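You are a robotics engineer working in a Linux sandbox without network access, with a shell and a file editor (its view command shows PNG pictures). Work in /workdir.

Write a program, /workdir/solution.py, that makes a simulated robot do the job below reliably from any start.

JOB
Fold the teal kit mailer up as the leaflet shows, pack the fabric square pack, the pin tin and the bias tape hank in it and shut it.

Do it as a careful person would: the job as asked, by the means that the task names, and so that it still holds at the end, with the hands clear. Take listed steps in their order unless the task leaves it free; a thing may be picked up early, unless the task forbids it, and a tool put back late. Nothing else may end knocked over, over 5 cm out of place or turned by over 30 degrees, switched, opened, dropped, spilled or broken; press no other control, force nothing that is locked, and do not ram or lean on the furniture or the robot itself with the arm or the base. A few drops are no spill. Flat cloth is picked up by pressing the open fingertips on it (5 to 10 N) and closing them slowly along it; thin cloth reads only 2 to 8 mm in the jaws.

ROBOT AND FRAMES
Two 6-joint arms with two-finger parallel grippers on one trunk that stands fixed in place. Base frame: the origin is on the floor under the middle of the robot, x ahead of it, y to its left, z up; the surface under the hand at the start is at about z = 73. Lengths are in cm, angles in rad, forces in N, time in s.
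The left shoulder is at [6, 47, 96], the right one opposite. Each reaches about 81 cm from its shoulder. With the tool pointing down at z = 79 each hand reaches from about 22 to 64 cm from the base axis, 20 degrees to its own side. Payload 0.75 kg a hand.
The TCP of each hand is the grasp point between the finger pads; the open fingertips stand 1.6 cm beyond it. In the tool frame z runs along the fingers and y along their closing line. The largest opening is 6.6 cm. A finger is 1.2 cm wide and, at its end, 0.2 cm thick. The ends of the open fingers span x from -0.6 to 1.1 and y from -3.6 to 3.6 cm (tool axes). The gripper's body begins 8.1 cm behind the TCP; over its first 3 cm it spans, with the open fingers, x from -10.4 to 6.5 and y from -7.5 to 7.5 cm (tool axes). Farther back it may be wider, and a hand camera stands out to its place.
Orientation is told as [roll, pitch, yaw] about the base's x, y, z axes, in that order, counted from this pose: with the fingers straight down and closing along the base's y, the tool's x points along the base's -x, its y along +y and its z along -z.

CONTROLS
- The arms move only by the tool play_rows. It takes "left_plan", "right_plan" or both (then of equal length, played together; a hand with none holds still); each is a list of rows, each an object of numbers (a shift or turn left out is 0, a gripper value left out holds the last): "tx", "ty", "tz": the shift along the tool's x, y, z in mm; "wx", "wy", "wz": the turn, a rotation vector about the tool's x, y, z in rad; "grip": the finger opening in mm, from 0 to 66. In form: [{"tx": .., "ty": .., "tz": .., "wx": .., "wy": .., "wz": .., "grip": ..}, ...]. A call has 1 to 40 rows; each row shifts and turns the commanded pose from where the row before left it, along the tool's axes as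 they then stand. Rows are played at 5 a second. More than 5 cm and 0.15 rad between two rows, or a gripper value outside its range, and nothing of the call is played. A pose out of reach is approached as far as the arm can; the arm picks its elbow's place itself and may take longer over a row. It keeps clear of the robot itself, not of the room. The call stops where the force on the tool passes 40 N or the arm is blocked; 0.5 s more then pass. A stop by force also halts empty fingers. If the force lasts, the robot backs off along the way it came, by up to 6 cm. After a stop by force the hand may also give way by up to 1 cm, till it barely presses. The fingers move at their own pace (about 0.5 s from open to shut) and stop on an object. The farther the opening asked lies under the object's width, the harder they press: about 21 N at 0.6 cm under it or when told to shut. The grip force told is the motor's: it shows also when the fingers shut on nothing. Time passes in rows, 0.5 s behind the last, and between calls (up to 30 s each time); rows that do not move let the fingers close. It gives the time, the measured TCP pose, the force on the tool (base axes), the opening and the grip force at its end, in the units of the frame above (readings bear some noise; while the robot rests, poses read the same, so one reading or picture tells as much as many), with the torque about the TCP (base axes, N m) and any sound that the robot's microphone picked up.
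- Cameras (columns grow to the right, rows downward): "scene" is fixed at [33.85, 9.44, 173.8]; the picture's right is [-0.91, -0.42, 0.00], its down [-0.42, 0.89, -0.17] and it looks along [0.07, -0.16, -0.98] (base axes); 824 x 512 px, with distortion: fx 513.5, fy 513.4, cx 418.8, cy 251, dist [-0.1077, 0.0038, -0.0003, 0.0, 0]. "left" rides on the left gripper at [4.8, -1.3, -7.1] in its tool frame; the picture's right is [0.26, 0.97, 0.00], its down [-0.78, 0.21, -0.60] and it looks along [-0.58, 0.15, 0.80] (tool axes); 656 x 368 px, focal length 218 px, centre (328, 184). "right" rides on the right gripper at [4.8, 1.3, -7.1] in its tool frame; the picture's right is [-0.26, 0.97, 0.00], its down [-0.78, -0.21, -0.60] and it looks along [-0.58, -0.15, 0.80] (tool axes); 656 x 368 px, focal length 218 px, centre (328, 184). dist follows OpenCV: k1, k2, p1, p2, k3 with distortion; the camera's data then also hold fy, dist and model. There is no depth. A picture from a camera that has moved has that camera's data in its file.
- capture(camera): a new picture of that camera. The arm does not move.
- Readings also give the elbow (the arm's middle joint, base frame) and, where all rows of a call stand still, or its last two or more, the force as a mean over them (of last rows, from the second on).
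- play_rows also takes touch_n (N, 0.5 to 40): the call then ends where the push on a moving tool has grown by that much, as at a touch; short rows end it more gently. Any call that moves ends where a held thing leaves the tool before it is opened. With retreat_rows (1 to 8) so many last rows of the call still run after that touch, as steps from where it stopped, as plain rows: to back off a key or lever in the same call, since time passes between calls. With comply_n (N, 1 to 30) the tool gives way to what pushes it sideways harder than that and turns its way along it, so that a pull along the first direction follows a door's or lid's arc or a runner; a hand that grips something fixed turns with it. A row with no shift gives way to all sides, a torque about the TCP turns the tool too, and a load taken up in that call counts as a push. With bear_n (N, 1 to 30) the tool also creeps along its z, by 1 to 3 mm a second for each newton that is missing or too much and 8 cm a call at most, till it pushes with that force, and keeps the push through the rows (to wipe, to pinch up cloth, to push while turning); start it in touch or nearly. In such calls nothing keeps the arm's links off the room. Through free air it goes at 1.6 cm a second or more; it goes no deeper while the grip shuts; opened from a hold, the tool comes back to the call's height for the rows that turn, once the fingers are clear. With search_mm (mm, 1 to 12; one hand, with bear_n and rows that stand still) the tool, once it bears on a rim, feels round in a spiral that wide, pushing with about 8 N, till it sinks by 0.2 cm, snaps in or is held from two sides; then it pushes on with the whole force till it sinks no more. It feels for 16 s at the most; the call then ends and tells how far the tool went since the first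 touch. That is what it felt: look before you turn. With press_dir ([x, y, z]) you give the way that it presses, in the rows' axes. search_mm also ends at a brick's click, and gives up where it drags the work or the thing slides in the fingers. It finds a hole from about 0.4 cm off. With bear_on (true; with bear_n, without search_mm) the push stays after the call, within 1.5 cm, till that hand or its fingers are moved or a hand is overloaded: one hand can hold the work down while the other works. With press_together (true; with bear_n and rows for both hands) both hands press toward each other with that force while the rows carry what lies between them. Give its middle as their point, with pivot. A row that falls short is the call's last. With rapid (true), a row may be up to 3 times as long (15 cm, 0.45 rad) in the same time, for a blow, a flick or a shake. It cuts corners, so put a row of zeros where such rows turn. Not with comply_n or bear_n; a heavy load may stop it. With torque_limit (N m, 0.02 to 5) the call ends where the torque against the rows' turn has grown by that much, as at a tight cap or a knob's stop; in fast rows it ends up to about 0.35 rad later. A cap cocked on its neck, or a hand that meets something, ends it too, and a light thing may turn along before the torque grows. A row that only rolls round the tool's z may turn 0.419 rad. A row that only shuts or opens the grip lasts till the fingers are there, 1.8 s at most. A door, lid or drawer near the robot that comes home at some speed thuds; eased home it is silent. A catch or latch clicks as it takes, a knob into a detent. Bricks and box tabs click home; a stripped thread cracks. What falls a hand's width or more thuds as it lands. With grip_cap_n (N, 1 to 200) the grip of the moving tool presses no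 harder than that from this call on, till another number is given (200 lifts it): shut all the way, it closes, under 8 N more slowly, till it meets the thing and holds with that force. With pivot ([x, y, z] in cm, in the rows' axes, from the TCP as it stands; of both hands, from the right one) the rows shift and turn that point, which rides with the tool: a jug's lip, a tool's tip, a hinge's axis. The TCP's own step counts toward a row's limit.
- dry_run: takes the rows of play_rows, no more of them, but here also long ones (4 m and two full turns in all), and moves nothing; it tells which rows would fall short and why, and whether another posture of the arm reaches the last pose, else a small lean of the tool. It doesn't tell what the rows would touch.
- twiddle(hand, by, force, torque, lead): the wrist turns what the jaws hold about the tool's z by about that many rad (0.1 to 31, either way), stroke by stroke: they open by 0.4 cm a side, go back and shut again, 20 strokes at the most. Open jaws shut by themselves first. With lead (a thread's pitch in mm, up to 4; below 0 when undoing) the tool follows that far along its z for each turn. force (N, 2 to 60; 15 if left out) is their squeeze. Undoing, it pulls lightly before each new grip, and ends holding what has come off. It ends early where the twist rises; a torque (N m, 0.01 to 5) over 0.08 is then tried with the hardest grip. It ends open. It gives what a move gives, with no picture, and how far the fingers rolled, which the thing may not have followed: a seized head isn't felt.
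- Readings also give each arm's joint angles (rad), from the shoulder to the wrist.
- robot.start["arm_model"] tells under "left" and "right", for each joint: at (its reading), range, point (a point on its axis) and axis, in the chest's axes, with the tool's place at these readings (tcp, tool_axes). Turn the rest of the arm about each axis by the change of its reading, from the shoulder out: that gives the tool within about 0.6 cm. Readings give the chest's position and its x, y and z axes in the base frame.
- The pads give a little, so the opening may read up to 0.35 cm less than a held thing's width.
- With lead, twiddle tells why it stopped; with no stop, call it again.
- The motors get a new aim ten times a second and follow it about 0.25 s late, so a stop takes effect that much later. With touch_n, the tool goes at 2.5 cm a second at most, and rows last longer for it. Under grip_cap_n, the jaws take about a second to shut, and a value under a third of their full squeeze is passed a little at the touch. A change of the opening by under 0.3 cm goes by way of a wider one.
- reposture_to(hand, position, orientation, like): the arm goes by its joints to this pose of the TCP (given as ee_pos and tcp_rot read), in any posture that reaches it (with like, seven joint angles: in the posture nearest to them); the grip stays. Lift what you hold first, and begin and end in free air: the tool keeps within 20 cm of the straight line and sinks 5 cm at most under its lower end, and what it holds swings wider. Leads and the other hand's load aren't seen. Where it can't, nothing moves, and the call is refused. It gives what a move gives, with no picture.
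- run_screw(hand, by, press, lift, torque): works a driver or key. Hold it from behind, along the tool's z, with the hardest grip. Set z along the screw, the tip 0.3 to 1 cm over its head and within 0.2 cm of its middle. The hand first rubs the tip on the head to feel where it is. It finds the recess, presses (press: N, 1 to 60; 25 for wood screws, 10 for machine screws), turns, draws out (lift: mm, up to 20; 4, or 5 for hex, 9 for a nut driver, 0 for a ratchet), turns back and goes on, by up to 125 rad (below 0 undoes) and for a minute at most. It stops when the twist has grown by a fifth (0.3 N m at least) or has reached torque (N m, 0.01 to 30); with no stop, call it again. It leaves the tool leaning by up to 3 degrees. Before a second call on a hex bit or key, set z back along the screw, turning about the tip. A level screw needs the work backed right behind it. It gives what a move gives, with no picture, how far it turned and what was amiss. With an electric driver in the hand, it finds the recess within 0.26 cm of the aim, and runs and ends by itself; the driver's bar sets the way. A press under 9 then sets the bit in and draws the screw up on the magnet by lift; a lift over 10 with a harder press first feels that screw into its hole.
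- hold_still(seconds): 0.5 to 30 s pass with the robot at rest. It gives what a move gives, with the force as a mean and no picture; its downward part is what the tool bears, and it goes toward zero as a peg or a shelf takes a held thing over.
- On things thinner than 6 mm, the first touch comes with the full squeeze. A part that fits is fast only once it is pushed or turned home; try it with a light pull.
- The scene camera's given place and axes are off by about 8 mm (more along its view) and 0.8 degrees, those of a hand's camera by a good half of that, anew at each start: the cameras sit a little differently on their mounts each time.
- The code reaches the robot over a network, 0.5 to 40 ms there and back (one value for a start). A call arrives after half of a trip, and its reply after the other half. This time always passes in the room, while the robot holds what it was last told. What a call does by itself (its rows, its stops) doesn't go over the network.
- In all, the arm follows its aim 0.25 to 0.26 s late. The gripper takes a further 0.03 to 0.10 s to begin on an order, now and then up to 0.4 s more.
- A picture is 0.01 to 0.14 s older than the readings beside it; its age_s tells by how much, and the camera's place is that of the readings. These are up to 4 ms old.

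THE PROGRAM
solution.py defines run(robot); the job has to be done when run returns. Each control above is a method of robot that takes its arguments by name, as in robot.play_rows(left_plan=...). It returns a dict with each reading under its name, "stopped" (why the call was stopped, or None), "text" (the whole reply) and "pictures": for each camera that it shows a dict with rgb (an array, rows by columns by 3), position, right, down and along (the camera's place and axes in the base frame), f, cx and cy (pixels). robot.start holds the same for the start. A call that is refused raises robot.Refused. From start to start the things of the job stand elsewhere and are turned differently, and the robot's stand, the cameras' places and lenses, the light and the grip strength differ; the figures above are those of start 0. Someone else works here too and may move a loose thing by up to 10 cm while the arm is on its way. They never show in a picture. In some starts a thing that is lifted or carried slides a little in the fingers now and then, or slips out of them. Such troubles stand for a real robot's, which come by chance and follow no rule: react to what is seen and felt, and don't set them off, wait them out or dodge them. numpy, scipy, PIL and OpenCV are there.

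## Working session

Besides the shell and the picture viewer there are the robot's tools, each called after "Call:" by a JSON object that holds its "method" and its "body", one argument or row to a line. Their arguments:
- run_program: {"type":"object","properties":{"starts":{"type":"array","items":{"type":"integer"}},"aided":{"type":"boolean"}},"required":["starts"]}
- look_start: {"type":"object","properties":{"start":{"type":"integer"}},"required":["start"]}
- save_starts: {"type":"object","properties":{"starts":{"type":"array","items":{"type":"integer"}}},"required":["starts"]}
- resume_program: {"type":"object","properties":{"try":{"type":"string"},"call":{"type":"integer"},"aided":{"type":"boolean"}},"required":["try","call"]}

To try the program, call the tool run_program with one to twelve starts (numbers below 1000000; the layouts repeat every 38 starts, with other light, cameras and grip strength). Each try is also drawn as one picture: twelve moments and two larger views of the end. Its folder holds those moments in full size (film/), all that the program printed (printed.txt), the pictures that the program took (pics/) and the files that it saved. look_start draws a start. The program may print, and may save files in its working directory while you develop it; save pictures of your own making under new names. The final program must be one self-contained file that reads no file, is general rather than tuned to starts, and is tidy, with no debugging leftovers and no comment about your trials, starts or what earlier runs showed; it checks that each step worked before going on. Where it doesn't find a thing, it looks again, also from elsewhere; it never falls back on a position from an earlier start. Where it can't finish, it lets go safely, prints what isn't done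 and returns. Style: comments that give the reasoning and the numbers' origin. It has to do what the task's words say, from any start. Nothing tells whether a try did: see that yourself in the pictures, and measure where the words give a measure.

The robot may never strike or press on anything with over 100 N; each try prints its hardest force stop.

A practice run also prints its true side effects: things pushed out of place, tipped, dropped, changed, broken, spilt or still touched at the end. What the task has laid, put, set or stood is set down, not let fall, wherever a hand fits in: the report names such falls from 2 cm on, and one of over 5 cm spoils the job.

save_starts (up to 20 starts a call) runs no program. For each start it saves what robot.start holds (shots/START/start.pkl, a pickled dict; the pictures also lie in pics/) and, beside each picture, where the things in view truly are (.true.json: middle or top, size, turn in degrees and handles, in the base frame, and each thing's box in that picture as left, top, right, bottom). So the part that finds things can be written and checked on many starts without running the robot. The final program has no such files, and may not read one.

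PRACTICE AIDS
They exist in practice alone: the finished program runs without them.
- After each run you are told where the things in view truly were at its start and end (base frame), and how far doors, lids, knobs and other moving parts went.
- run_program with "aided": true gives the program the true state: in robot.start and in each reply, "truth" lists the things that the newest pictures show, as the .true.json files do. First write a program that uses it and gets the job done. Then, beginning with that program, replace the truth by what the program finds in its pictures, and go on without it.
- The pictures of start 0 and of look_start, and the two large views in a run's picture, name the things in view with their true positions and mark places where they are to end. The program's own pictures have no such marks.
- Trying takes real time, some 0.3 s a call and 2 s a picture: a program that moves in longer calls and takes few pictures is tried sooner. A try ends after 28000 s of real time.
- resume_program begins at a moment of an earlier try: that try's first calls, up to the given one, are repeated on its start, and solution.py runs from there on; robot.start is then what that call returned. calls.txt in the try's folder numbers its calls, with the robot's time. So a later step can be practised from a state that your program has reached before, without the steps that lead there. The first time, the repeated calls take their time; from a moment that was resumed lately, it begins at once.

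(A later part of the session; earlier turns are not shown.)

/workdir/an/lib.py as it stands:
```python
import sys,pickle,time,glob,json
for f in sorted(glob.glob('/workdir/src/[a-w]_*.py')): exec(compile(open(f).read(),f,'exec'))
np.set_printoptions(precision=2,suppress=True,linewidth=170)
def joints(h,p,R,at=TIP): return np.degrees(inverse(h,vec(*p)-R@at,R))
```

```bash
cd /workdir; for s in 138 143 119; do echo "=== $s"; awk '/== shut the lid/{f=1} f' runs/084_start$s/log.txt | cut -c1-190 | head -75; done; cat an/slant.py
```

```text
=== 138
== shut the lid call 480 t 1211.7
-- try 1 call 480
481 pinch_wall:1101 r -5.9,-3.8,9.0 e -0.3,-0.1,0.0 F -1,2,3 g3.99 
482 pinch_wall:1102 LOOK r(0.94,0.04) ok 35.1,-18.6,-43.8 err 1.2,-0.5,-0.8 F:84/90 B:93/90 LT:53/80 
483 pinch_wall:1104 r -5.6,-2.8,3.4 e 0.1,0.2,-0.2 F -0,-0,7 g0.22 |34.9,-18.8,-42.0,0.0,0.0| FSP<38.8,-15.6,74.1,-41.0,0.0> PT<36.0,-19.4,74.1,139.0,0.0> BTH<32.2,-22.7,74.1,134.0,0.0> 
484 carry:1160 r -7.1,2.2,3.4 e 0.1,-0.1,-0.1 F -1,-2,12 g0.22 |37.2,-11.1,-14.0,0.0,0.0| FSP<39.2,-6.4,74.1,-14.0,0.0> PT<38.5,-11.1,74.1,167.0,0.0> BTH<36.7,-15.7,74.1,162.0,0.0> 
486 carry:1163 LOOK s(0.40,0.05) r(0.93,0.05) ok 38.6,-11.2,-15.0 err 1.4,-0.1,-1.0 B:93/90 LT:53/80 
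487 arrange:1201 r -6.6,-2.7,3.4 e 0.1,-0.2,-0.1 F -1,-2,12 g0.22 
488 carry:1160 r -8.2,-3.2,3.5 e 0.3,-0.1,-0.1 F -3,-6,-2 g0.17 |35.5,-11.1,-13.0,0.1,0.0| FSP<37.4,-6.4,74.2,-12.0,0.0> PT<36.8,-11.0,74.1,169.0,0.0> BTH<35.1,-15.7,74.1,163.0,0.0> 
490 carry:1163 LOOK s(0.39,0.07) r(0.93,0.05) ok 37.0,-11.2,-13.7 err 1.5,-0.1,-0.7 B:93/90 LT:52/80 
491 arrange:1201 r -6.8,-2.7,3.5 e 0.3,-0.1,-0.1 F -3,-5,-1 g0.17 
492 let_go:1147 r -7.1,-3.4,9.5 e -0.0,0.0,-0.0 F -1,-0,-6 g4.00 |35.7,-10.9,-13.0,0.0,0.0| 
493 park:971 r -0.8,-33.0,22.8 e 0.4,-0.0,-0.2 F 2,-0,4 g6.58 
494 turn_wings_in:1768 l 6.8,14.0,18.9 e 0.3,0.3,-0.3 F 3,-2,4 g3.99 
495 turn_wings_in:1769 LOOK l(0.66,0.07) ok 36.0,-10.7,-13.4 err 0.3,0.2,-0.4 LT:52/80 
496 turn_wings_in:1768 r 7.2,-14.1,19.1 e 0.2,-0.3,-0.0 F 2,1,4 g4.00 
497 turn_wings_in:1769 LOOK r(0.57,0.04) ok 35.9,-10.6,-13.4 err 0.2,0.3,-0.4 LBE:81/90 LT:53/80 
498 turn_wings_in:1771 l 6.0,11.8,13.3 e 0.1,0.2,-0.2 F -19,11,-1 g0.22 |35.5,-10.7,-14.0,0.1,0.0| FSP<37.4,-6.0,74.2,-13.0,0.0> PT<36.8,-10.6,74.2,168.0,0.0> RW=4 
498 turn_wings_in:1771 r 5.4,-11.6,13.4 e -0.3,-0.0,-0.1 F -7,-7,0 g0.21 
499 turn_wings_in:1775 l 2.3,8.1,13.3 e -0.0,0.0,-0.2 F -11,12,-1 g0.36 |35.4,-10.9,-14.0,0.1,0.0| RW=94 LW=96 
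499 turn_wings_in:1775 r 2.1,-8.3,13.4 e -0.2,-0.2,-0.2 F -2,-8,-0 g0.39 
500 turn_wings_in:1779 l 1.2,8.1,12.8 e -0.2,0.0,-0.2 F 11,-13,-3 g0.40 |35.2,-10.8,-13.0,0.0,0.0| PT<36.4,-10.8,74.1,169.0,0.0> BTH<34.8,-15.5,74.1,163.0,0.0> L=8 
500 turn_wings_in:1779 r 1.1,-8.2,12.8 e -0.2,-0.1,-0.2 F 3,8,1 g0.39 
501 turn_wings_in:1779 l 0.4,8.0,12.2 e -0.1,-0.1,-0.1 F 10,-11,-3 g0.40 |35.4,-10.9,-13.0,0.1,0.0| L=15 
501 turn_wings_in:1779 r 0.3,-8.2,12.2 e -0.1,-0.1,-0.1 F 1,1,5 g0.39 
502 turn_wings_in:1779 l -0.5,8.1,11.3 e -0.2,-0.1,-0.1 F 7,-11,-2 g0.40 L=23 
502 turn_wings_in:1779 r -0.5,-8.2,11.4 e -0.2,-0.0,-0.0 F 2,3,3 g0.36 
503 turn_wings_in:1779 l -1.0,8.0,10.6 e -0.0,-0.1,0.1 F 1,-3,5 g0.40 |35.6,-11.0,-13.0,0.1,1.0| PT<36.7,-10.9,74.2,169.0,1.0> BTH<35.1,-15.6,74.2,163.0,1.0> L=31 
503 turn_wings_in:1779 r -1.1,-8.1,10.6 e -0.1,0.0,0.1 F 1,4,3 g0.36 
504 turn_wings_in:1779 l -1.6,8.0,9.6 e -0.1,-0.1,0.1 F 1,-3,5 g0.40 L=39 
504 turn_wings_in:1779 r -1.5,-8.0,9.6 e -0.0,0.1,0.1 F 1,-4,4 g0.36 
505 turn_wings_in:1779 l -1.6,8.0,9.2 e 0.3,-0.2,0.8 F -1,-1,9 g0.40 LW=94 L=42 
505 turn_wings_in:1779 r -1.5,-8.1,9.2 e 0.3,0.2,0.7 F 2,2,9 g0.37 
507 turn_wings_in:1781 l -0.4,9.0,11.4 e 0.1,-0.3,0.2 F -2,0,-6 g2.25 |35.8,-10.9,-13.0,0.0,0.0| LW=82 RW=82 L=22 
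507 turn_wings_in:1781 r -0.7,-8.8,11.4 e -0.1,0.4,0.3 F -1,-1,-6 g2.15 
508 turn_wings_in:1782 l -4.0,10.2,14.5 e 0.1,0.0,-0.0 F 6,-8,-5 g2.25 
508 turn_wings_in:1782 r -4.1,-10.3,14.7 e 0.0,-0.1,0.1 F 1,8,-4 g2.15 
511 turn_wings_in:1783 LOOK s(0.47,0.01) l(0.94,0.01) r(0.96,0.00) ok 36.3,-10.6,-13.4 err 0.5,0.3,-0.4 LBE:81/90 LT:53/80 [L=23] [LW=84] [RW=84] 
-- try 2 call 511
512 park:971 r -0.9,-33.2,23.2 e -0.3,0.2,0.2 F -1,2,4 g6.59 B=91 
513 press_on:1093 l -1.8,11.0,8.7 e 0.2,-0.2,0.2 F -8,5,5 g0.00 
514 press_on:1094 LOOK l(0.96,0.01) ok 36.6,-11.0,-13.2 err 0.8,-0.1,-0.2 B:95/91 LT:53/80 
515 press_on:1095 l -1.8,8.6,7.6 e 0.2,-0.1,-0.1 F -9,6,4 g0.00 |35.8,-11.2,-13.0,0.0,0.0| 
516 press_on:1096 l -2.1,8.7,6.5 e -0.1,-0.0,-0.3 F 6,-4,19 g0.00 |35.7,-11.1,-13.0,0.2,1.0| LT=92 LW=80 LI=88 
517 bend_tuck:1797 r -0.7,-10.3,20.1 e 0.1,0.1,0.2 F -5,-2,6 g3.01 H 5,-4,20 LT=95 LW=75 LI=85 RW=80 
518 bend_tuck:1799 LOOK r(0.83,0.01) ok 36.5,-10.6,-12.9 err 0.8,0.5,0.1 LT:54/95 LI:98/85 LW:84/75 RW:84/80 [T=0] 
519 bend_tuck:1801 r 0.3,-8.3,20.5 e 0.0,0.1,0.2 F -4,-4,4 g3.01 H 5,-3,20 
520 bend_tuck:1806 r -1.0,-6.7,19.4 e 0.4,-0.3,-0.1 F 3,1,6 g0.20 H 4,-3,21 |35.4,-10.9,-15.0,0.0,0.0| PT<36.4,-10.9,74.1,166.0,0.0> BTH<34.8,-15.6,74.1,162.0,0.0> T=5 
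521 bend_tuck:1808 r -3.4,-6.7,17.8 e 0.0,0.0,0.0 F 0,-2,10 g0.31 stopped in row 15 (right hand): the force on the tool passed its limit at 40 N (the readings are from after the stop); the c
522 back_off:1899 r -3.4,-6.7,17.8 e -0.0,-0.0,0.0 F -1,-2,10 g0.34 
523 let_go:1147 r -3.5,-12.6,15.9 e -0.4,-0.0,-0.6 F 3,3,4 g4.05 
524 back_off:1899 l -2.0,8.1,6.6 e 0.0,-0.0,0.0 F -0,1,-0 g0.00 
525 let_go:1147 l -2.2,13.2,9.7 e -0.2,0.1,-0.2 F 9,-5,-6 g0.00 |34.5,-10.6,-14.0,0.1,0.0| FSP<36.3,-5.9,74.2,-13.0,0.0> PT<35.5,-10.6,74.1,167.0,0.0> BTH<33.9,-15.4,74.1,162.0,0.0> LW=54 T=
526 park:971 l -20.2,50.4,23.1 e 0.1,0.1,0.1 F 1,2,4 g6.59 L=19 
527 park:971 r -1.1,-33.8,22.7 e -0.1,-0.2,-0.3 F 1,-0,3 g6.62 
528 find_mailer:1867 LOOK s(0.51,0.00) ok 34.9,-10.5,-14.9 err 0.4,0.1,-0.9 B:94/91 L:24/19 T:52/29 RW:89/78 [L=24] [T=52] [LW=89] [RW=89] 
-- try 3 call 529
530 press_on:1093 l -2.1,10.9,8.4 e -0.1,-0.3,-0.1 F -8,5,4 g0.00 
531 press_on:1094 LOOK l(0.79,0.07) ok 34.9,-10.7,-12.8 err 0.4,-0.1,1.2 L:23/19 T:53/29 LT:54/95 LI:99/85 LW:92/54 RW:88/78 
532 press_on:1095 l -2.1,8.6,7.8 e -0.1,-0.2,0.0 F -6,5,4 g0.00 |34.7,-11.5,-17.0,0.0,0.0| FSP<36.7,-6.8,74.1,-16.0,0.0> PT<35.7,-11.4,74.1,165.0,0.0> BTH<33.9,-16.2,74.1,160.0,0.0> LW=59 
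533 press_on:1096 l -2.2,8.7,6.7 e -0.2,-0.1,-0.1 F 7,-4,19 g0.00 LW=54 
534 tuck_in:1826 r -4.6,-1.7,19.8 e 0.4,-0.3,-0.2 F -1,-9,-2 g5.39 H 5,-3,20 
535 tuck_in:1827 LOOK r(0.41,0.06) ok 35.5,-10.9,-17.6 err 0.8,0.6,-0.6 L:23/19 T:53/29 LT:54/95 LI:99/85 LW:92/54 RW:88/78 
536 tuck_in:1834 r -4.3,-0.7,17.2 e -0.2,0.3,0.1 F -2,-10,-1 g5.39 H 6,-4,20 
537 tuck_in:1834 r -4.2,-0.8,16.1 e -0.1,0.2,-0.1 F 1,1,4 g5.39 H 5,-3,20 
538 tuck_in:1834 r -4.1,-0.8,15.0 e -0.1,0.2,-0.0 F -2,-1,9 g5.39 H 5,-3,20 L=22 
539 tuck_in:1834 r -3.8,-0.6,15.0 e -0.3,0.4,1.1 F -5,-6,19 g5.39 H 5,-2,20 |35.0,-11.5,-15.0,0.0,0.0| BTH<34.3,-16.2,74.1,161.0,0.0> 
540 tuck_in:1834 r -3.2,-0.3,14.9 e -0.4,0.7,1.8 F -8,-9,25 g5.41 H 5,-2,20 |35.5,-11.4,-13.0,0.0,0.0| FSP<37.2,-6.6,74.1,-12.0,0.0> PT<36.5,-11.3,74.1,169.0,0.0> BTH<35.1,-16.1,74.1,164.0,0
541 tuck_in:1834 r -3.0,-0.1,14.8 e 0.0,0.0,0.0 F -1,-5,1 g5.45 stopped in row 3 (right hand): the force on the tool passed its limit at 48 N (the readings are from after the stop); the comm
542 back_off:1899 r -0.5,-0.2,15.8 e -0.0,0.0,-0.0 F -1,-4,0 g5.45 
543 let_go:1147 r -2.4,-1.5,21.0 e 0.1,-0.2,-0.3 F 1,1,-6 g5.41 
544 back_off:1899 l -3.6,8.5,6.7 e 0.0,0.0,-0.0 F 1,-0,0 g0.00 
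545 let_go:1147 l -4.1,13.4,9.9 e -0.1,-0.0,-0.2 F 8,-4,-8 g0.00 
546 park:971 l -23.6,49.2,22.9 e -0.1,0.1,-0.1 F 1,2,4 g6.59 
547 park:971 r 2.5,-32.7,22.8 e -0.1,0.2,-0.2 F -0,1,4 g6.59 
=== 143
== shut the lid call 437 t 1101.9
-- try 1 call 437
439 park:971 l -32.4,39.0,22.9 e -0.2,-0.0,-0.1 F 1,0,3 g6.58 
440 pinch_wall:1101 r -5.7,-3.7,9.0 e -0.0,0.0,-0.0 F -2,2,3 g3.97 
441 pinch_wall:1102 LOOK r(0.95,0.04) ok 34.6,-7.6,-30.7 err 1.4,-0.7,-0.7 
442 pinch_wall:1104 r -5.6,-2.9,3.5 e 0.0,0.1,-0.1 F -1,3,7 g0.18 |33.9,-7.2,-29.0,0.0,0.0| FSP<37.4,-2.8,74.1,149.0,0.0> PT<35.6,-7.1,74.1,-31.0,0.0> BTH<32.0,-11.8,74.1,147.0,0.0> 
443 carry:1160 r -2.8,-4.2,3.5 e 0.1,-0.1,-0.1 F 1,5,1 g0.18 |35.4,-7.2,-6.0,0.0,0.0| FSP<36.8,-1.7,74.1,172.0,0.0> PT<36.9,-6.4,74.1,-8.0,0.0> BTH<35.4,-12.2,74.1,170.0,0.0> 
445 carry:1163 LOOK s(0.45,0.02) r(0.97,0.04) ok 36.1,-7.6,-7.6 err 0.7,-0.4,-1.6 
446 arrange:1201 r -5.7,-2.9,3.5 e 0.0,-0.1,-0.0 F 2,4,0 g0.18 
447 let_go:1147 r -5.8,-3.7,9.5 e -0.1,-0.1,-0.1 F -1,-2,-6 g4.00 
448 park:971 r -3.4,-36.1,22.9 e -0.0,0.1,-0.1 F 1,-0,3 g6.57 
449 turn_wings_in:1768 l 7.8,13.8,19.1 e 0.1,0.1,0.0 F 2,-1,3 g3.95 
450 turn_wings_in:1769 LOOK l(0.68,0.06) ok 36.1,-7.6,-7.6 err 0.8,-0.5,-1.6 
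451 turn_wings_in:1768 r 7.3,-13.8,19.0 e 0.0,-0.1,-0.1 F 2,1,5 g3.99 
452 turn_wings_in:1769 LOOK r(0.60,0.04) ok 36.2,-7.8,-6.8 err 0.9,-0.7,-0.8 
453 turn_wings_in:1771 l 5.9,11.6,13.4 e -0.1,-0.0,-0.1 F -13,9,-1 g0.18 |35.1,-7.1,-5.0,0.1,0.0| LW=-2 
453 turn_wings_in:1771 r 5.6,-11.5,13.4 e -0.1,0.1,-0.1 F -9,-6,0 g0.17 
454 turn_wings_in:1775 l 2.3,8.1,13.6 e -0.1,0.0,0.0 F -9,10,-1 g0.35 |35.0,-7.5,-4.0,0.1,0.0| FSP<36.3,-2.0,74.2,175.0,0.0> PT<36.5,-6.7,74.1,-6.0,0.0> BTH<35.3,-12.5,74.1,172.0,0.0> RW=97 
454 turn_wings_in:1775 r 2.2,-8.1,13.4 e -0.2,0.1,-0.1 F -5,-8,1 g0.38 
455 turn_wings_in:1779 l 1.1,8.0,13.0 e -0.3,-0.1,0.0 F 9,-13,-2 g0.34 L=8 RI=99 
455 turn_wings_in:1779 r 1.3,-8.1,12.8 e -0.1,0.0,-0.2 F 5,9,1 g0.34 
456 turn_wings_in:1779 l 0.3,8.0,12.5 e -0.2,-0.2,0.2 F 7,-11,-4 g0.37 |35.3,-7.6,-3.0,0.1,1.0| L=16 
456 turn_wings_in:1779 r 0.5,-8.1,12.2 e 0.0,-0.0,-0.1 F 1,3,6 g0.34 
457 turn_wings_in:1779 l -0.5,8.0,11.7 e -0.2,-0.1,0.2 F 0,-2,4 g0.41 |35.5,-7.5,-4.0,0.1,1.0| FSP<36.6,-1.9,74.2,175.0,1.0> BTH<35.6,-12.5,74.1,172.0,1.0> L=22 LI=98 
457 turn_wings_in:1779 r -0.3,-8.0,11.4 e 0.0,0.1,-0.1 F 1,3,4 g0.34 
458 turn_wings_in:1779 l -1.2,7.9,10.8 e -0.2,-0.2,0.3 F 0,-4,5 g0.40 LW=94 L=31 
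458 turn_wings_in:1779 r -1.0,-8.0,10.5 e -0.0,0.1,-0.1 F 1,4,3 g0.34 
459 turn_wings_in:1779 l -1.7,7.9,9.7 e -0.1,-0.2,0.2 F 2,-4,5 g0.40 L=39 
459 turn_wings_in:1779 r -1.6,-8.0,9.5 e -0.1,0.1,-0.0 F 1,4,4 g0.37 
460 turn_wings_in:1779 l -1.6,8.1,9.4 e 0.3,-0.1,1.0 F -1,-0,9 g0.40 PT<36.9,-6.6,74.1,-7.0,0.0> RW=94 L=42 
460 turn_wings_in:1779 r -1.6,-8.1,9.0 e 0.3,0.1,0.6 F -2,1,10 g0.36 
462 turn_wings_in:1781 l -0.6,9.1,11.6 e 0.0,-0.2,0.4 F -1,0,-6 g2.25 |34.3,-7.8,-13.0,0.0,0.0| FSP<36.2,-2.3,74.1,168.0,0.0> PT<36.1,-7.0,74.1,-12.0,0.0> BTH<34.1,-12.6,74.1,166.0,0.0> RW=8
462 turn_wings_in:1781 r -0.5,-9.2,11.1 e 0.1,0.0,-0.1 F -1,-0,-6 g2.22 
463 turn_wings_in:1782 l -4.1,10.3,14.7 e -0.0,0.0,0.2 F 6,-9,-6 g2.25 
463 turn_wings_in:1782 r -4.0,-10.2,14.3 e 0.2,-0.0,-0.2 F 2,8,-5 g2.21 
466 turn_wings_in:1783 LOOK s(0.43,0.01) l(0.96,0.00) r(0.95,0.00) ok 35.0,-8.0,-13.9 err 0.7,-0.2,-0.9 [L=24] [LW=84] [RW=80] 
-- try 2 call 466
467 park:971 r 1.7,-35.6,22.9 e -0.0,0.0,-0.1 F 0,2,2 g6.59 B=91 
468 press_on:1093 l -2.1,11.2,8.8 e -0.1,-0.0,0.2 F -7,3,4 g0.00 
469 press_on:1094 LOOK l(0.97,0.01) ok 34.9,-8.3,-13.7 err 0.6,-0.5,-0.7 
470 press_on:1095 l -2.1,8.6,7.9 e -0.1,-0.1,0.1 F -8,5,3 g0.00 
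471 press_on:1096 l -2.0,8.7,6.6 e -0.0,-0.0,-0.3 F 2,-2,19 g0.00 LT=95 LW=80 LI=86 
472 bend_tuck:1797 r -0.5,-10.5,19.9 e 0.1,-0.1,0.0 F -4,-4,6 g3.01 H 2,-1,20 
473 bend_tuck:1799 LOOK r(0.81,0.01) ok 34.8,-8.3,-13.2 err 0.5,-0.5,-0.2 LT:80/95 LI:100/85 LW:83/79 [T=0] 
474 bend_tuck:1801 r 0.2,-8.3,20.1 e 0.1,0.1,-0.0 F -4,-4,5 g3.01 H 2,-2,20 
475 bend_tuck:1806 r -0.8,-6.5,19.7 e 0.6,-0.1,0.3 F 2,2,4 g0.16 H 2,-4,19 |34.1,-7.8,-14.0,0.0,0.0| BTH<33.8,-12.7,74.1,165.0,0.0> LW=73 T=7 RW=80 
476 bend_tuck:1808 r -3.2,-6.5,17.5 e 3.6,-0.1,3.2 F 16,4,32 g0.63 H 3,-3,19 |33.7,-7.8,-16.0,0.1,0.0| FSP<36.0,-2.4,74.2,165.0,0.0> PT<35.6,-7.1,74.1,-15.0,0.0> BTH<33.3,-12.7,74.1,163.0,0.
478 bend_tuck:1811 r -3.6,-6.4,15.7 e 2.2,0.0,2.0 F 4,-8,14 g0.25 H 3,-2,19 |33.5,-7.8,-17.0,0.0,0.0| BTH<32.9,-12.6,74.1,161.0,0.0> T=80 RI=97 
479 bend_tuck:1812 r -3.3,-6.3,14.6 e 1.1,0.1,3.2 F 1,-15,33 g0.55 H 1,-0,20 LT=97 LI=84 RW=90 T=96 
481 bend_tuck:1814 r -6.0,-17.3,13.5 e 0.1,0.1,0.1 F 5,3,2 g4.46 H 1,0,20 L=22 RW=80 T=56 
482 bend_tuck:1816 LOOK r(0.79,0.01) ok 34.7,-7.9,-20.0 err 1.2,-0.2,-3.0 LT:80/95 LI:100/84 LW:88/73 RW:89/80 [L=24] [T=54] [LW=88] [RW=89] 
-- try 3 call 482
483 tuck_in:1826 r -3.9,-1.6,20.3 e 0.1,-0.2,-0.1 F -1,-11,-2 g5.35 H -0,-0,20 
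484 tuck_in:1827 LOOK r(0.71,0.00) ok 34.5,-8.0,-18.0 err 1.0,-0.3,-1.0 L:25/22 LT:80/95 LI:100/85 LW:88/73 RW:89/80 
485 tuck_in:1834 r -3.3,-0.9,17.5 e -0.1,0.1,0.0 F -1,1,5 g5.39 H 1,-0,21 T=62 
486 tuck_in:1834 r -3.3,-0.9,16.6 e 0.0,0.1,-0.0 F 1,2,6 g5.36 H 1,-1,21 T=73 
487 tuck_in:1834 r -3.2,-0.9,15.3 e 0.1,0.1,-0.1 F -0,3,7 g5.36 H 0,0,20 T=88 
488 tuck_in:1834 r -2.6,-0.9,14.3 e 0.2,0.1,0.1 F -1,2,6 g5.36 H 1,-1,20 T=104 
489 tuck_in:1834 r -2.0,-0.9,13.5 e 0.1,0.1,0.1 F -1,2,7 g5.36 H 1,-1,20 T=117 
490 tuck_in:1834 r -2.1,-0.8,10.3 e 2.2,0.2,1.2 F 6,4,16 g5.58 H 0,-1,21 T=108 
491 tuck_in:1834 r -2.0,-0.7,9.8 e 2.6,0.2,1.3 F 8,2,16 g5.54 H -1,-1,22 T=106 
492 tuck_in:1834 r -1.8,-0.7,9.6 e 3.0,0.3,1.8 F 9,4,19 g5.58 H 1,-2,21 
493 tuck_in:1834 r -1.7,-0.6,9.1 e 3.5,0.3,2.1 F 11,3,21 g5.61 H -1,0,21 T=102 
494 tuck_in:1838 r 3.3,-1.0,10.1 e 3.2,0.1,1.5 F 6,-9,17 g6.44 H -0,-0,20 |33.2,-7.6,-19.0,0.0,0.0| FSP<35.7,-2.4,74.1,162.0,0.0> PT<35.2,-7.0,74.1,-17.0,0.0> T=75 
495 tuck_in:1838 r 3.5,-1.0,10.2 e 3.4,0.0,1.7 F 7,-6,11 g6.51 H 0,-0,22 L=18 LW=70 T=66 
496 tuck_in:1838 r 4.0,-1.0,10.2 e 4.0,0.1,2.2 F 6,-14,25 g6.46 H 1,0,21 L=11 LW=62 RW=55 
497 tuck_in:1838 r 4.2,-0.9,10.1 e 4.3,0.2,2.6 F 5,-16,29 g6.48 H 0,1,20 L=8 T=70 LW=53 
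498 tuck_in:1838 r 4.3,-0.8,9.7 e 4.4,0.3,2.9 F 11,-6,34 g6.58 H 1,0,21 BTH<32.5,-12.5,74.1,160.0,0.0> T=76 
499 tuck_in:1838 r 4.5,-0.8,9.8 e 0.0,0.0,0.0 F -1,1,5 g6.36 stopped in row 2 (right hand): the force on the tool passed its limit at 40 N (the readings are from after the stop); the command
500 back_off:1899 r 1.4,-0.7,10.1 e -0.0,-0.0,0.1 F -1,-3,2 g6.38 
502 let_go:1147 r 1.5,-2.0,15.0 e -0.1,-0.1,-0.7 F -0,-0,-5 g6.20 stopped in row 5 (right hand): the held thing left the tool; the commanded pose is now the measured one LT=95 T=46 L=10 
503 back_off:1899 l -2.4,8.3,6.6 e 0.0,0.0,0.0 F 3,-1,0 g0.00 
504 let_go:1147 l -2.9,13.1,9.9 e -0.2,-0.1,-0.2 F 8,-3,-7 g0.00 
505 park:971 l -22.1,46.5,23.0 e -0.1,-0.0,0.0 F 1,1,3 g6.59 
506 park:971 r 4.8,-35.3,23.0 e 0.1,-0.0,-0.0 F 1,-1,4 g6.63 T=48 L=14 
=== 119
== shut the lid call 429 t 1144.8
-- try 1 call 429
431 park:971 l -26.1,40.5,23.0 e -0.2,-0.0,0.0 F 1,-0,3 g6.60 
432 pinch_wall:1101 r -5.7,-3.8,8.9 e -0.0,-0.0,-0.1 F 0,1,3 g3.96 
433 pinch_wall:1102 LOOK r(0.95,0.04) ok 37.4,-4.9,-20.5 err 1.1,0.1,0.5 
434 pinch_wall:1104 r -5.7,-2.7,3.5 e -0.0,0.3,-0.0 F 1,8,9 g0.17 |37.1,-5.2,-20.0,0.0,0.0| FSP<39.5,-0.3,74.1,-20.0,0.0> PT<38.0,-5.3,74.1,-23.0,0.0> BTH<36.2,-10.8,74.1,-28.0,0.0> 
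435 carry:1160 r -6.0,-3.2,3.6 e -0.1,0.1,-0.0 F -1,2,-3 g0.17 |36.6,-4.9,-15.0,0.1,0.0| FSP<38.5,0.1,74.2,-15.0,0.0> PT<37.5,-5.0,74.1,-18.0,0.0> BTH<36.2,-10.6,74.1,-23.0,0.0> 
437 carry:1163 LOOK s(0.46,0.03) r(0.97,0.04) ok 36.9,-4.5,-14.6 err 0.3,0.4,0.4 
438 arrange:1201 r -5.7,-2.8,3.6 e 0.0,0.0,-0.0 F -2,-3,-3 g0.17 RI=99 
439 let_go:1147 r -5.7,-3.7,9.6 e -0.0,-0.0,0.1 F 1,5,-4 g4.00 |36.8,-4.8,-15.0,0.0,0.0| 
440 park:971 r 1.2,-39.1,22.9 e 0.1,0.4,-0.1 F 2,-1,3 g6.58 
441 turn_wings_in:1768 l 7.4,13.5,19.0 e 0.1,-0.2,-0.1 F 3,-1,3 g3.98 
442 turn_wings_in:1769 LOOK l(0.76,0.08) ok 37.3,-4.4,-14.6 err 0.5,0.4,0.4 
443 turn_wings_in:1768 r 7.3,-13.8,19.1 e -0.0,-0.1,-0.0 F 2,1,5 g3.97 
444 turn_wings_in:1769 LOOK r(0.68,0.04) ok 37.1,-4.4,-14.4 err 0.3,0.4,0.6 
445 turn_wings_in:1771 l 5.8,11.6,13.4 e -0.1,-0.0,-0.1 F -16,8,-0 g0.20 |36.5,-4.7,-14.0,0.1,0.0| L=1 
445 turn_wings_in:1771 r 5.7,-11.6,13.5 e -0.1,0.0,0.0 F -7,-7,1 g0.17 
446 turn_wings_in:1775 l 2.2,8.0,13.4 e -0.1,-0.1,-0.1 F -11,9,-0 g0.32 RW=96 LW=94 
446 turn_wings_in:1775 r 2.3,-8.2,13.5 e 0.0,-0.1,-0.1 F -3,-10,2 g0.33 
447 turn_wings_in:1779 l 1.2,7.9,12.9 e -0.1,-0.2,-0.0 F 12,-10,1 g0.32 L=9 
447 turn_wings_in:1779 r 1.5,-8.1,12.9 e 0.2,-0.0,-0.0 F 1,2,5 g0.35 
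448 turn_wings_in:1779 l 0.3,8.0,12.3 e -0.2,-0.1,0.0 F 10,-9,0 g0.33 |36.7,-4.8,-14.0,0.1,0.0| L=16 
448 turn_wings_in:1779 r 0.5,-8.2,12.3 e 0.1,-0.1,0.0 F 1,3,4 g0.37 
449 turn_wings_in:1779 l -0.5,8.0,11.5 e -0.1,-0.1,0.1 F 3,-3,6 g0.33 FSP<38.7,0.4,74.2,-14.0,0.0> L=24 
449 turn_wings_in:1779 r -0.2,-8.0,11.5 e 0.1,0.1,0.1 F 1,3,4 g0.37 
450 turn_wings_in:1779 l -1.2,8.0,10.6 e -0.2,-0.2,0.1 F 2,-3,5 g0.33 L=32 
450 turn_wings_in:1779 r -0.9,-8.0,10.6 e 0.1,0.1,0.1 F 1,3,3 g0.37 
451 turn_wings_in:1779 l -1.7,7.9,9.6 e -0.2,-0.2,0.1 F 2,-4,5 g0.33 |36.9,-4.7,-13.0,0.1,0.0| L=40 
451 turn_wings_in:1779 r -1.3,-8.1,9.7 e 0.2,0.1,0.2 F -0,-6,5 g0.32 
452 turn_wings_in:1779 l -1.9,8.0,9.0 e -0.1,-0.2,0.6 F -1,1,5 g0.33 BTH<36.6,-10.4,74.1,-21.0,0.0> RW=94 LW=92 L=43 
452 turn_wings_in:1779 r -1.4,-8.2,9.2 e 0.5,0.1,0.8 F 0,-0,10 g0.30 
454 turn_wings_in:1781 l -0.6,9.0,11.3 e -0.1,-0.2,0.2 F -1,-0,-7 g2.23 |35.9,-5.0,-21.0,0.0,0.0| FSP<38.1,-0.3,74.1,-22.0,0.0> PT<36.9,-5.0,74.1,-23.0,0.0> BTH<33.9,-10.7,74.1,-28.0,0.0> RW
454 turn_wings_in:1781 r -0.3,-9.2,11.2 e 0.3,0.0,0.1 F 0,8,-6 g2.18 
455 turn_wings_in:1782 l -4.1,10.3,14.6 e -0.0,0.1,0.0 F 7,-8,-4 g2.23 
455 turn_wings_in:1782 r -3.8,-10.3,14.5 e 0.3,-0.1,-0.1 F 2,8,-5 g2.18 
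458 turn_wings_in:1783 LOOK s(0.42,0.02) l(0.96,0.00) r(0.97,0.00) ok 35.9,-4.5,-20.5 err 0.0,0.5,0.5 [L=25] [LW=85] [RW=84] 
-- try 2 call 458
459 park:971 r 6.0,-38.7,22.9 e 0.0,0.0,-0.2 F -0,2,4 g6.59 B=91 
460 press_on:1093 l -2.2,11.0,8.8 e -0.2,-0.2,0.2 F -9,2,4 g0.02 
461 press_on:1094 LOOK l(0.97,0.01) ok 36.1,-4.8,-20.6 err 0.2,0.2,0.4 
462 press_on:1095 l -2.0,8.7,7.9 e -0.0,-0.0,0.2 F -10,3,4 g0.02 |35.9,-5.2,-21.0,0.1,0.0| 
463 press_on:1096 l -2.1,8.7,6.4 e -0.1,-0.1,-0.5 F 9,-3,17 g0.02 |35.9,-5.0,-21.0,0.1,0.0| LT=95 LW=81 LI=86 
464 bend_tuck:1797 r -0.6,-10.4,20.0 e 0.1,-0.0,0.3 F -2,-5,5 g2.95 H 2,-2,17 
465 bend_tuck:1799 LOOK r(0.86,0.01) ok 35.9,-4.8,-20.0 err 0.0,0.2,1.0 LT:80/95 LI:100/85 LW:83/80 [T=0] 
466 bend_tuck:1801 r 0.2,-8.4,20.2 e 0.1,0.0,0.0 F -2,-5,4 g2.95 H 3,-2,18 
467 bend_tuck:1806 r -1.4,-6.4,19.2 e 0.1,-0.0,-0.1 F 1,1,1 g0.19 H 2,-2,18 LW=83 L=27 
468 bend_tuck:1808 r -6.7,-6.3,14.8 e 0.1,0.1,0.5 F 1,-5,7 g0.19 H 1,-1,18 |35.7,-5.0,-22.0,0.1,0.0| LW=90 T=5 RW=88 L=53 
470 bend_tuck:1811 r -6.0,-6.3,13.5 e -0.2,0.1,-0.2 F 0,7,-3 g0.22 H 1,-3,18 T=51 L=45 
471 bend_tuck:1812 r -4.8,-6.4,11.3 e -0.4,0.0,-0.1 F 2,7,-4 g0.22 H 1,-2,19 T=92 
473 bend_tuck:1814 r -6.0,-17.3,13.5 e -0.0,0.1,0.1 F 3,4,3 g4.46 H 1,-1,19 L=40 T=53 
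474 bend_tuck:1816 LOOK r(0.75,0.01) ok 36.2,-4.5,-20.9 err 0.4,0.5,0.1 LT:80/95 LI:100/85 [L=43] [T=54] [LW=89] [RW=89] 
-- try 3 call 474
475 tuck_in:1826 r -7.2,-1.7,16.9 e -0.1,-0.3,-0.2 F -2,-11,-1 g5.37 H 2,-1,18 LW=87 L=36 
476 tuck_in:1827 LOOK r(0.76,0.00) ok 36.0,-4.2,-20.9 err 0.2,0.8,0.1 T:56/53 LT:80/95 LI:100/85 
477 tuck_in:1834 r -5.5,-1.0,15.1 e -0.1,0.1,-0.1 F -3,-12,2 g5.40 H 2,-2,18 T=59 
478 tuck_in:1834 r -5.4,-0.8,14.3 e -0.1,0.2,-0.1 F -0,1,5 g5.38 H 1,-1,18 T=67 
479 tuck_in:1834 r -4.9,-0.8,13.1 e 0.0,0.2,-0.1 F -2,2,5 g5.38 H 1,-1,19 T=84 
480 tuck_in:1834 r -4.3,-0.9,12.1 e -0.0,0.1,-0.2 F -2,2,5 g5.38 H 2,-1,18 T=99 
481 tuck_in:1834 r -3.5,-0.8,11.5 e -0.1,0.2,-0.1 F -3,1,6 g5.40 H 1,-1,20 T=112 
482 tuck_in:1834 r -4.1,-1.2,8.6 e 0.3,-0.2,-0.6 F -0,2,6 g5.30 H 1,-1,17 T=118 LW=90 L=51 
483 tuck_in:1834 r -4.2,-1.2,8.3 e 0.4,-0.1,-0.2 F 0,-3,8 g5.15 H 1,-0,19 L=55 
484 tuck_in:1834 r -4.5,-1.1,7.6 e 0.4,-0.1,-0.3 F -1,-2,6 g5.07 H 0,-0,19 L=63 
485 tuck_in:1834 r -4.8,-1.2,6.9 e 0.4,-0.1,-0.2 F 1,-0,7 g5.19 H 0,-2,20 T=114 L=70 
486 tuck_in:1838 r 0.7,-1.1,8.5 e 0.5,-0.1,-0.1 F -2,-12,6 g6.26 H 1,-2,20 T=103 
487 tuck_in:1838 r 0.7,-1.1,8.4 e 0.5,-0.1,0.0 F 0,-2,-3 g6.23 H -0,-1,20 
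488 tuck_in:1838 r 0.5,-1.1,7.9 e 0.5,-0.1,-0.0 F -3,-11,7 g6.24 H 1,-1,19 L=77 T=100 
489 tuck_in:1838 r 0.4,-1.0,7.0 e 0.5,0.0,-0.2 F -3,-10,5 g6.24 H 1,-1,19 L=87 T=93 
490 tuck_in:1838 r 0.4,-0.9,6.7 e 0.6,0.1,0.0 F 2,2,16 g6.21 H 2,-1,19 L=91 T=88 
491 tuck_in:1838 r 0.4,-1.0,6.6 e 0.6,-0.0,-0.1 F -1,-5,18 g6.21 H 0,-2,19 
493 tuck_in:1841 r -7.0,-11.8,15.7 e -0.0,0.2,-0.3 F 3,7,-0 g6.21 H 0,-1,20 
496 tuck_in:1842 LOOK s(0.49,0.01) r(0.82,0.00) l(0.96,0.01) ok 36.0,-4.5,-21.1 err 0.2,0.5,0.9 L:87/91 LT:80/95 LI:100/85 [L=87] [T=89] 
497 let_go:1147 l -1.9,13.5,10.2 e 0.0,0.0,-0.1 F 11,-2,-7 g0.02 
498 park:971 l -24.6,41.7,22.9 e 0.0,0.2,-0.1 F -0,2,5 g6.59 
499 park:971 r 6.3,-38.7,23.2 e -0.1,0.1,0.1 F -0,1,3 g6.60 
from lib import *
class R: pass
rig=R(); rig.tracker=Tracker(); T=rig.tracker
T.expect({'front':89,'back':90,**{f'{s} {k}':a for s in SIDES for k,a in (('outer',90),('top',80),('inner',100),('front ear',90),('back ear',90))}},.1)
def ow(side,wing,lid,slant,grip=SHUT,back=0.,out=11.6,along=19):
    s, folds = SIDES[side], {'lid': lid, f'{side} wing': wing}
    lean = np.interp(wing, (50, 95), (0, 10))
    point, axes = spot(rig, f'{side} wing', (along, s * out, -max(grip - 1, 0) / 2), folds)
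    local = turn(Y, lean) @ turn(Z, s * slant) @ np.array([[0, 0, -1.], [s, 0, 0], [0, -s, 0]])
    return drawn_back(Way(point, axes @ local, grip, finger(s, max(grip, CARD + 2 * sind(lean)))), back)
def sph(side,w):
    h=hand_spheres(side,w.grip); h[:,:3]=w.tcp()+h[:,:3]@w.axes.T; return h
for slant in (20,15,12,10,6):
    print('slant',slant)
    for wing,lid,grip,back in ((0,0,4,3),(0,0,4,0),(0,0,0,0),(25,0,0,0),(45,0,0,0),(70,0,0,0),(94,0,0,0),(94,25,0,0),(92,52,0,0),(85,30,2.2,0),(82,30,2.2,5)):
        o=f'  w{wing} l{lid} g{grip} b{back}: '
        S={}
        for side in SIDES:
            w=ow(side,wing,lid,slant,grip,back); h=S[side]=sph(side,w)
            pl=place_panels(np.zeros(3),np.eye(3),with_folds(T.angles(),{'lid':lid,'left wing':wing,'right wing':wing}))
            d=panel_distances(pl,h[:,:3])-h[:,3]; d[INDEX[side+' wing']]=9
            i,j=np.unravel_index(d.argmin(),d.shape); o+=f'{d.min():.1f} {PANELS[i].name}/{j} '
            B=turn(Z,-5); r=overreach(side,vec(36,-4,73)+B@w.tcp(),B@w.axes); o+=f'r{r.argmax()}:{r.max():.1f} '
        o+=f"apart {(cdist(S['left'][:,:3],S['right'][:,:3])-S['left'][:,3:4]-S['right'][:,3]).min():.1f} cam {ow('left',wing,lid,slant,grip,back).axes[:,0]}"
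        print(o)
```

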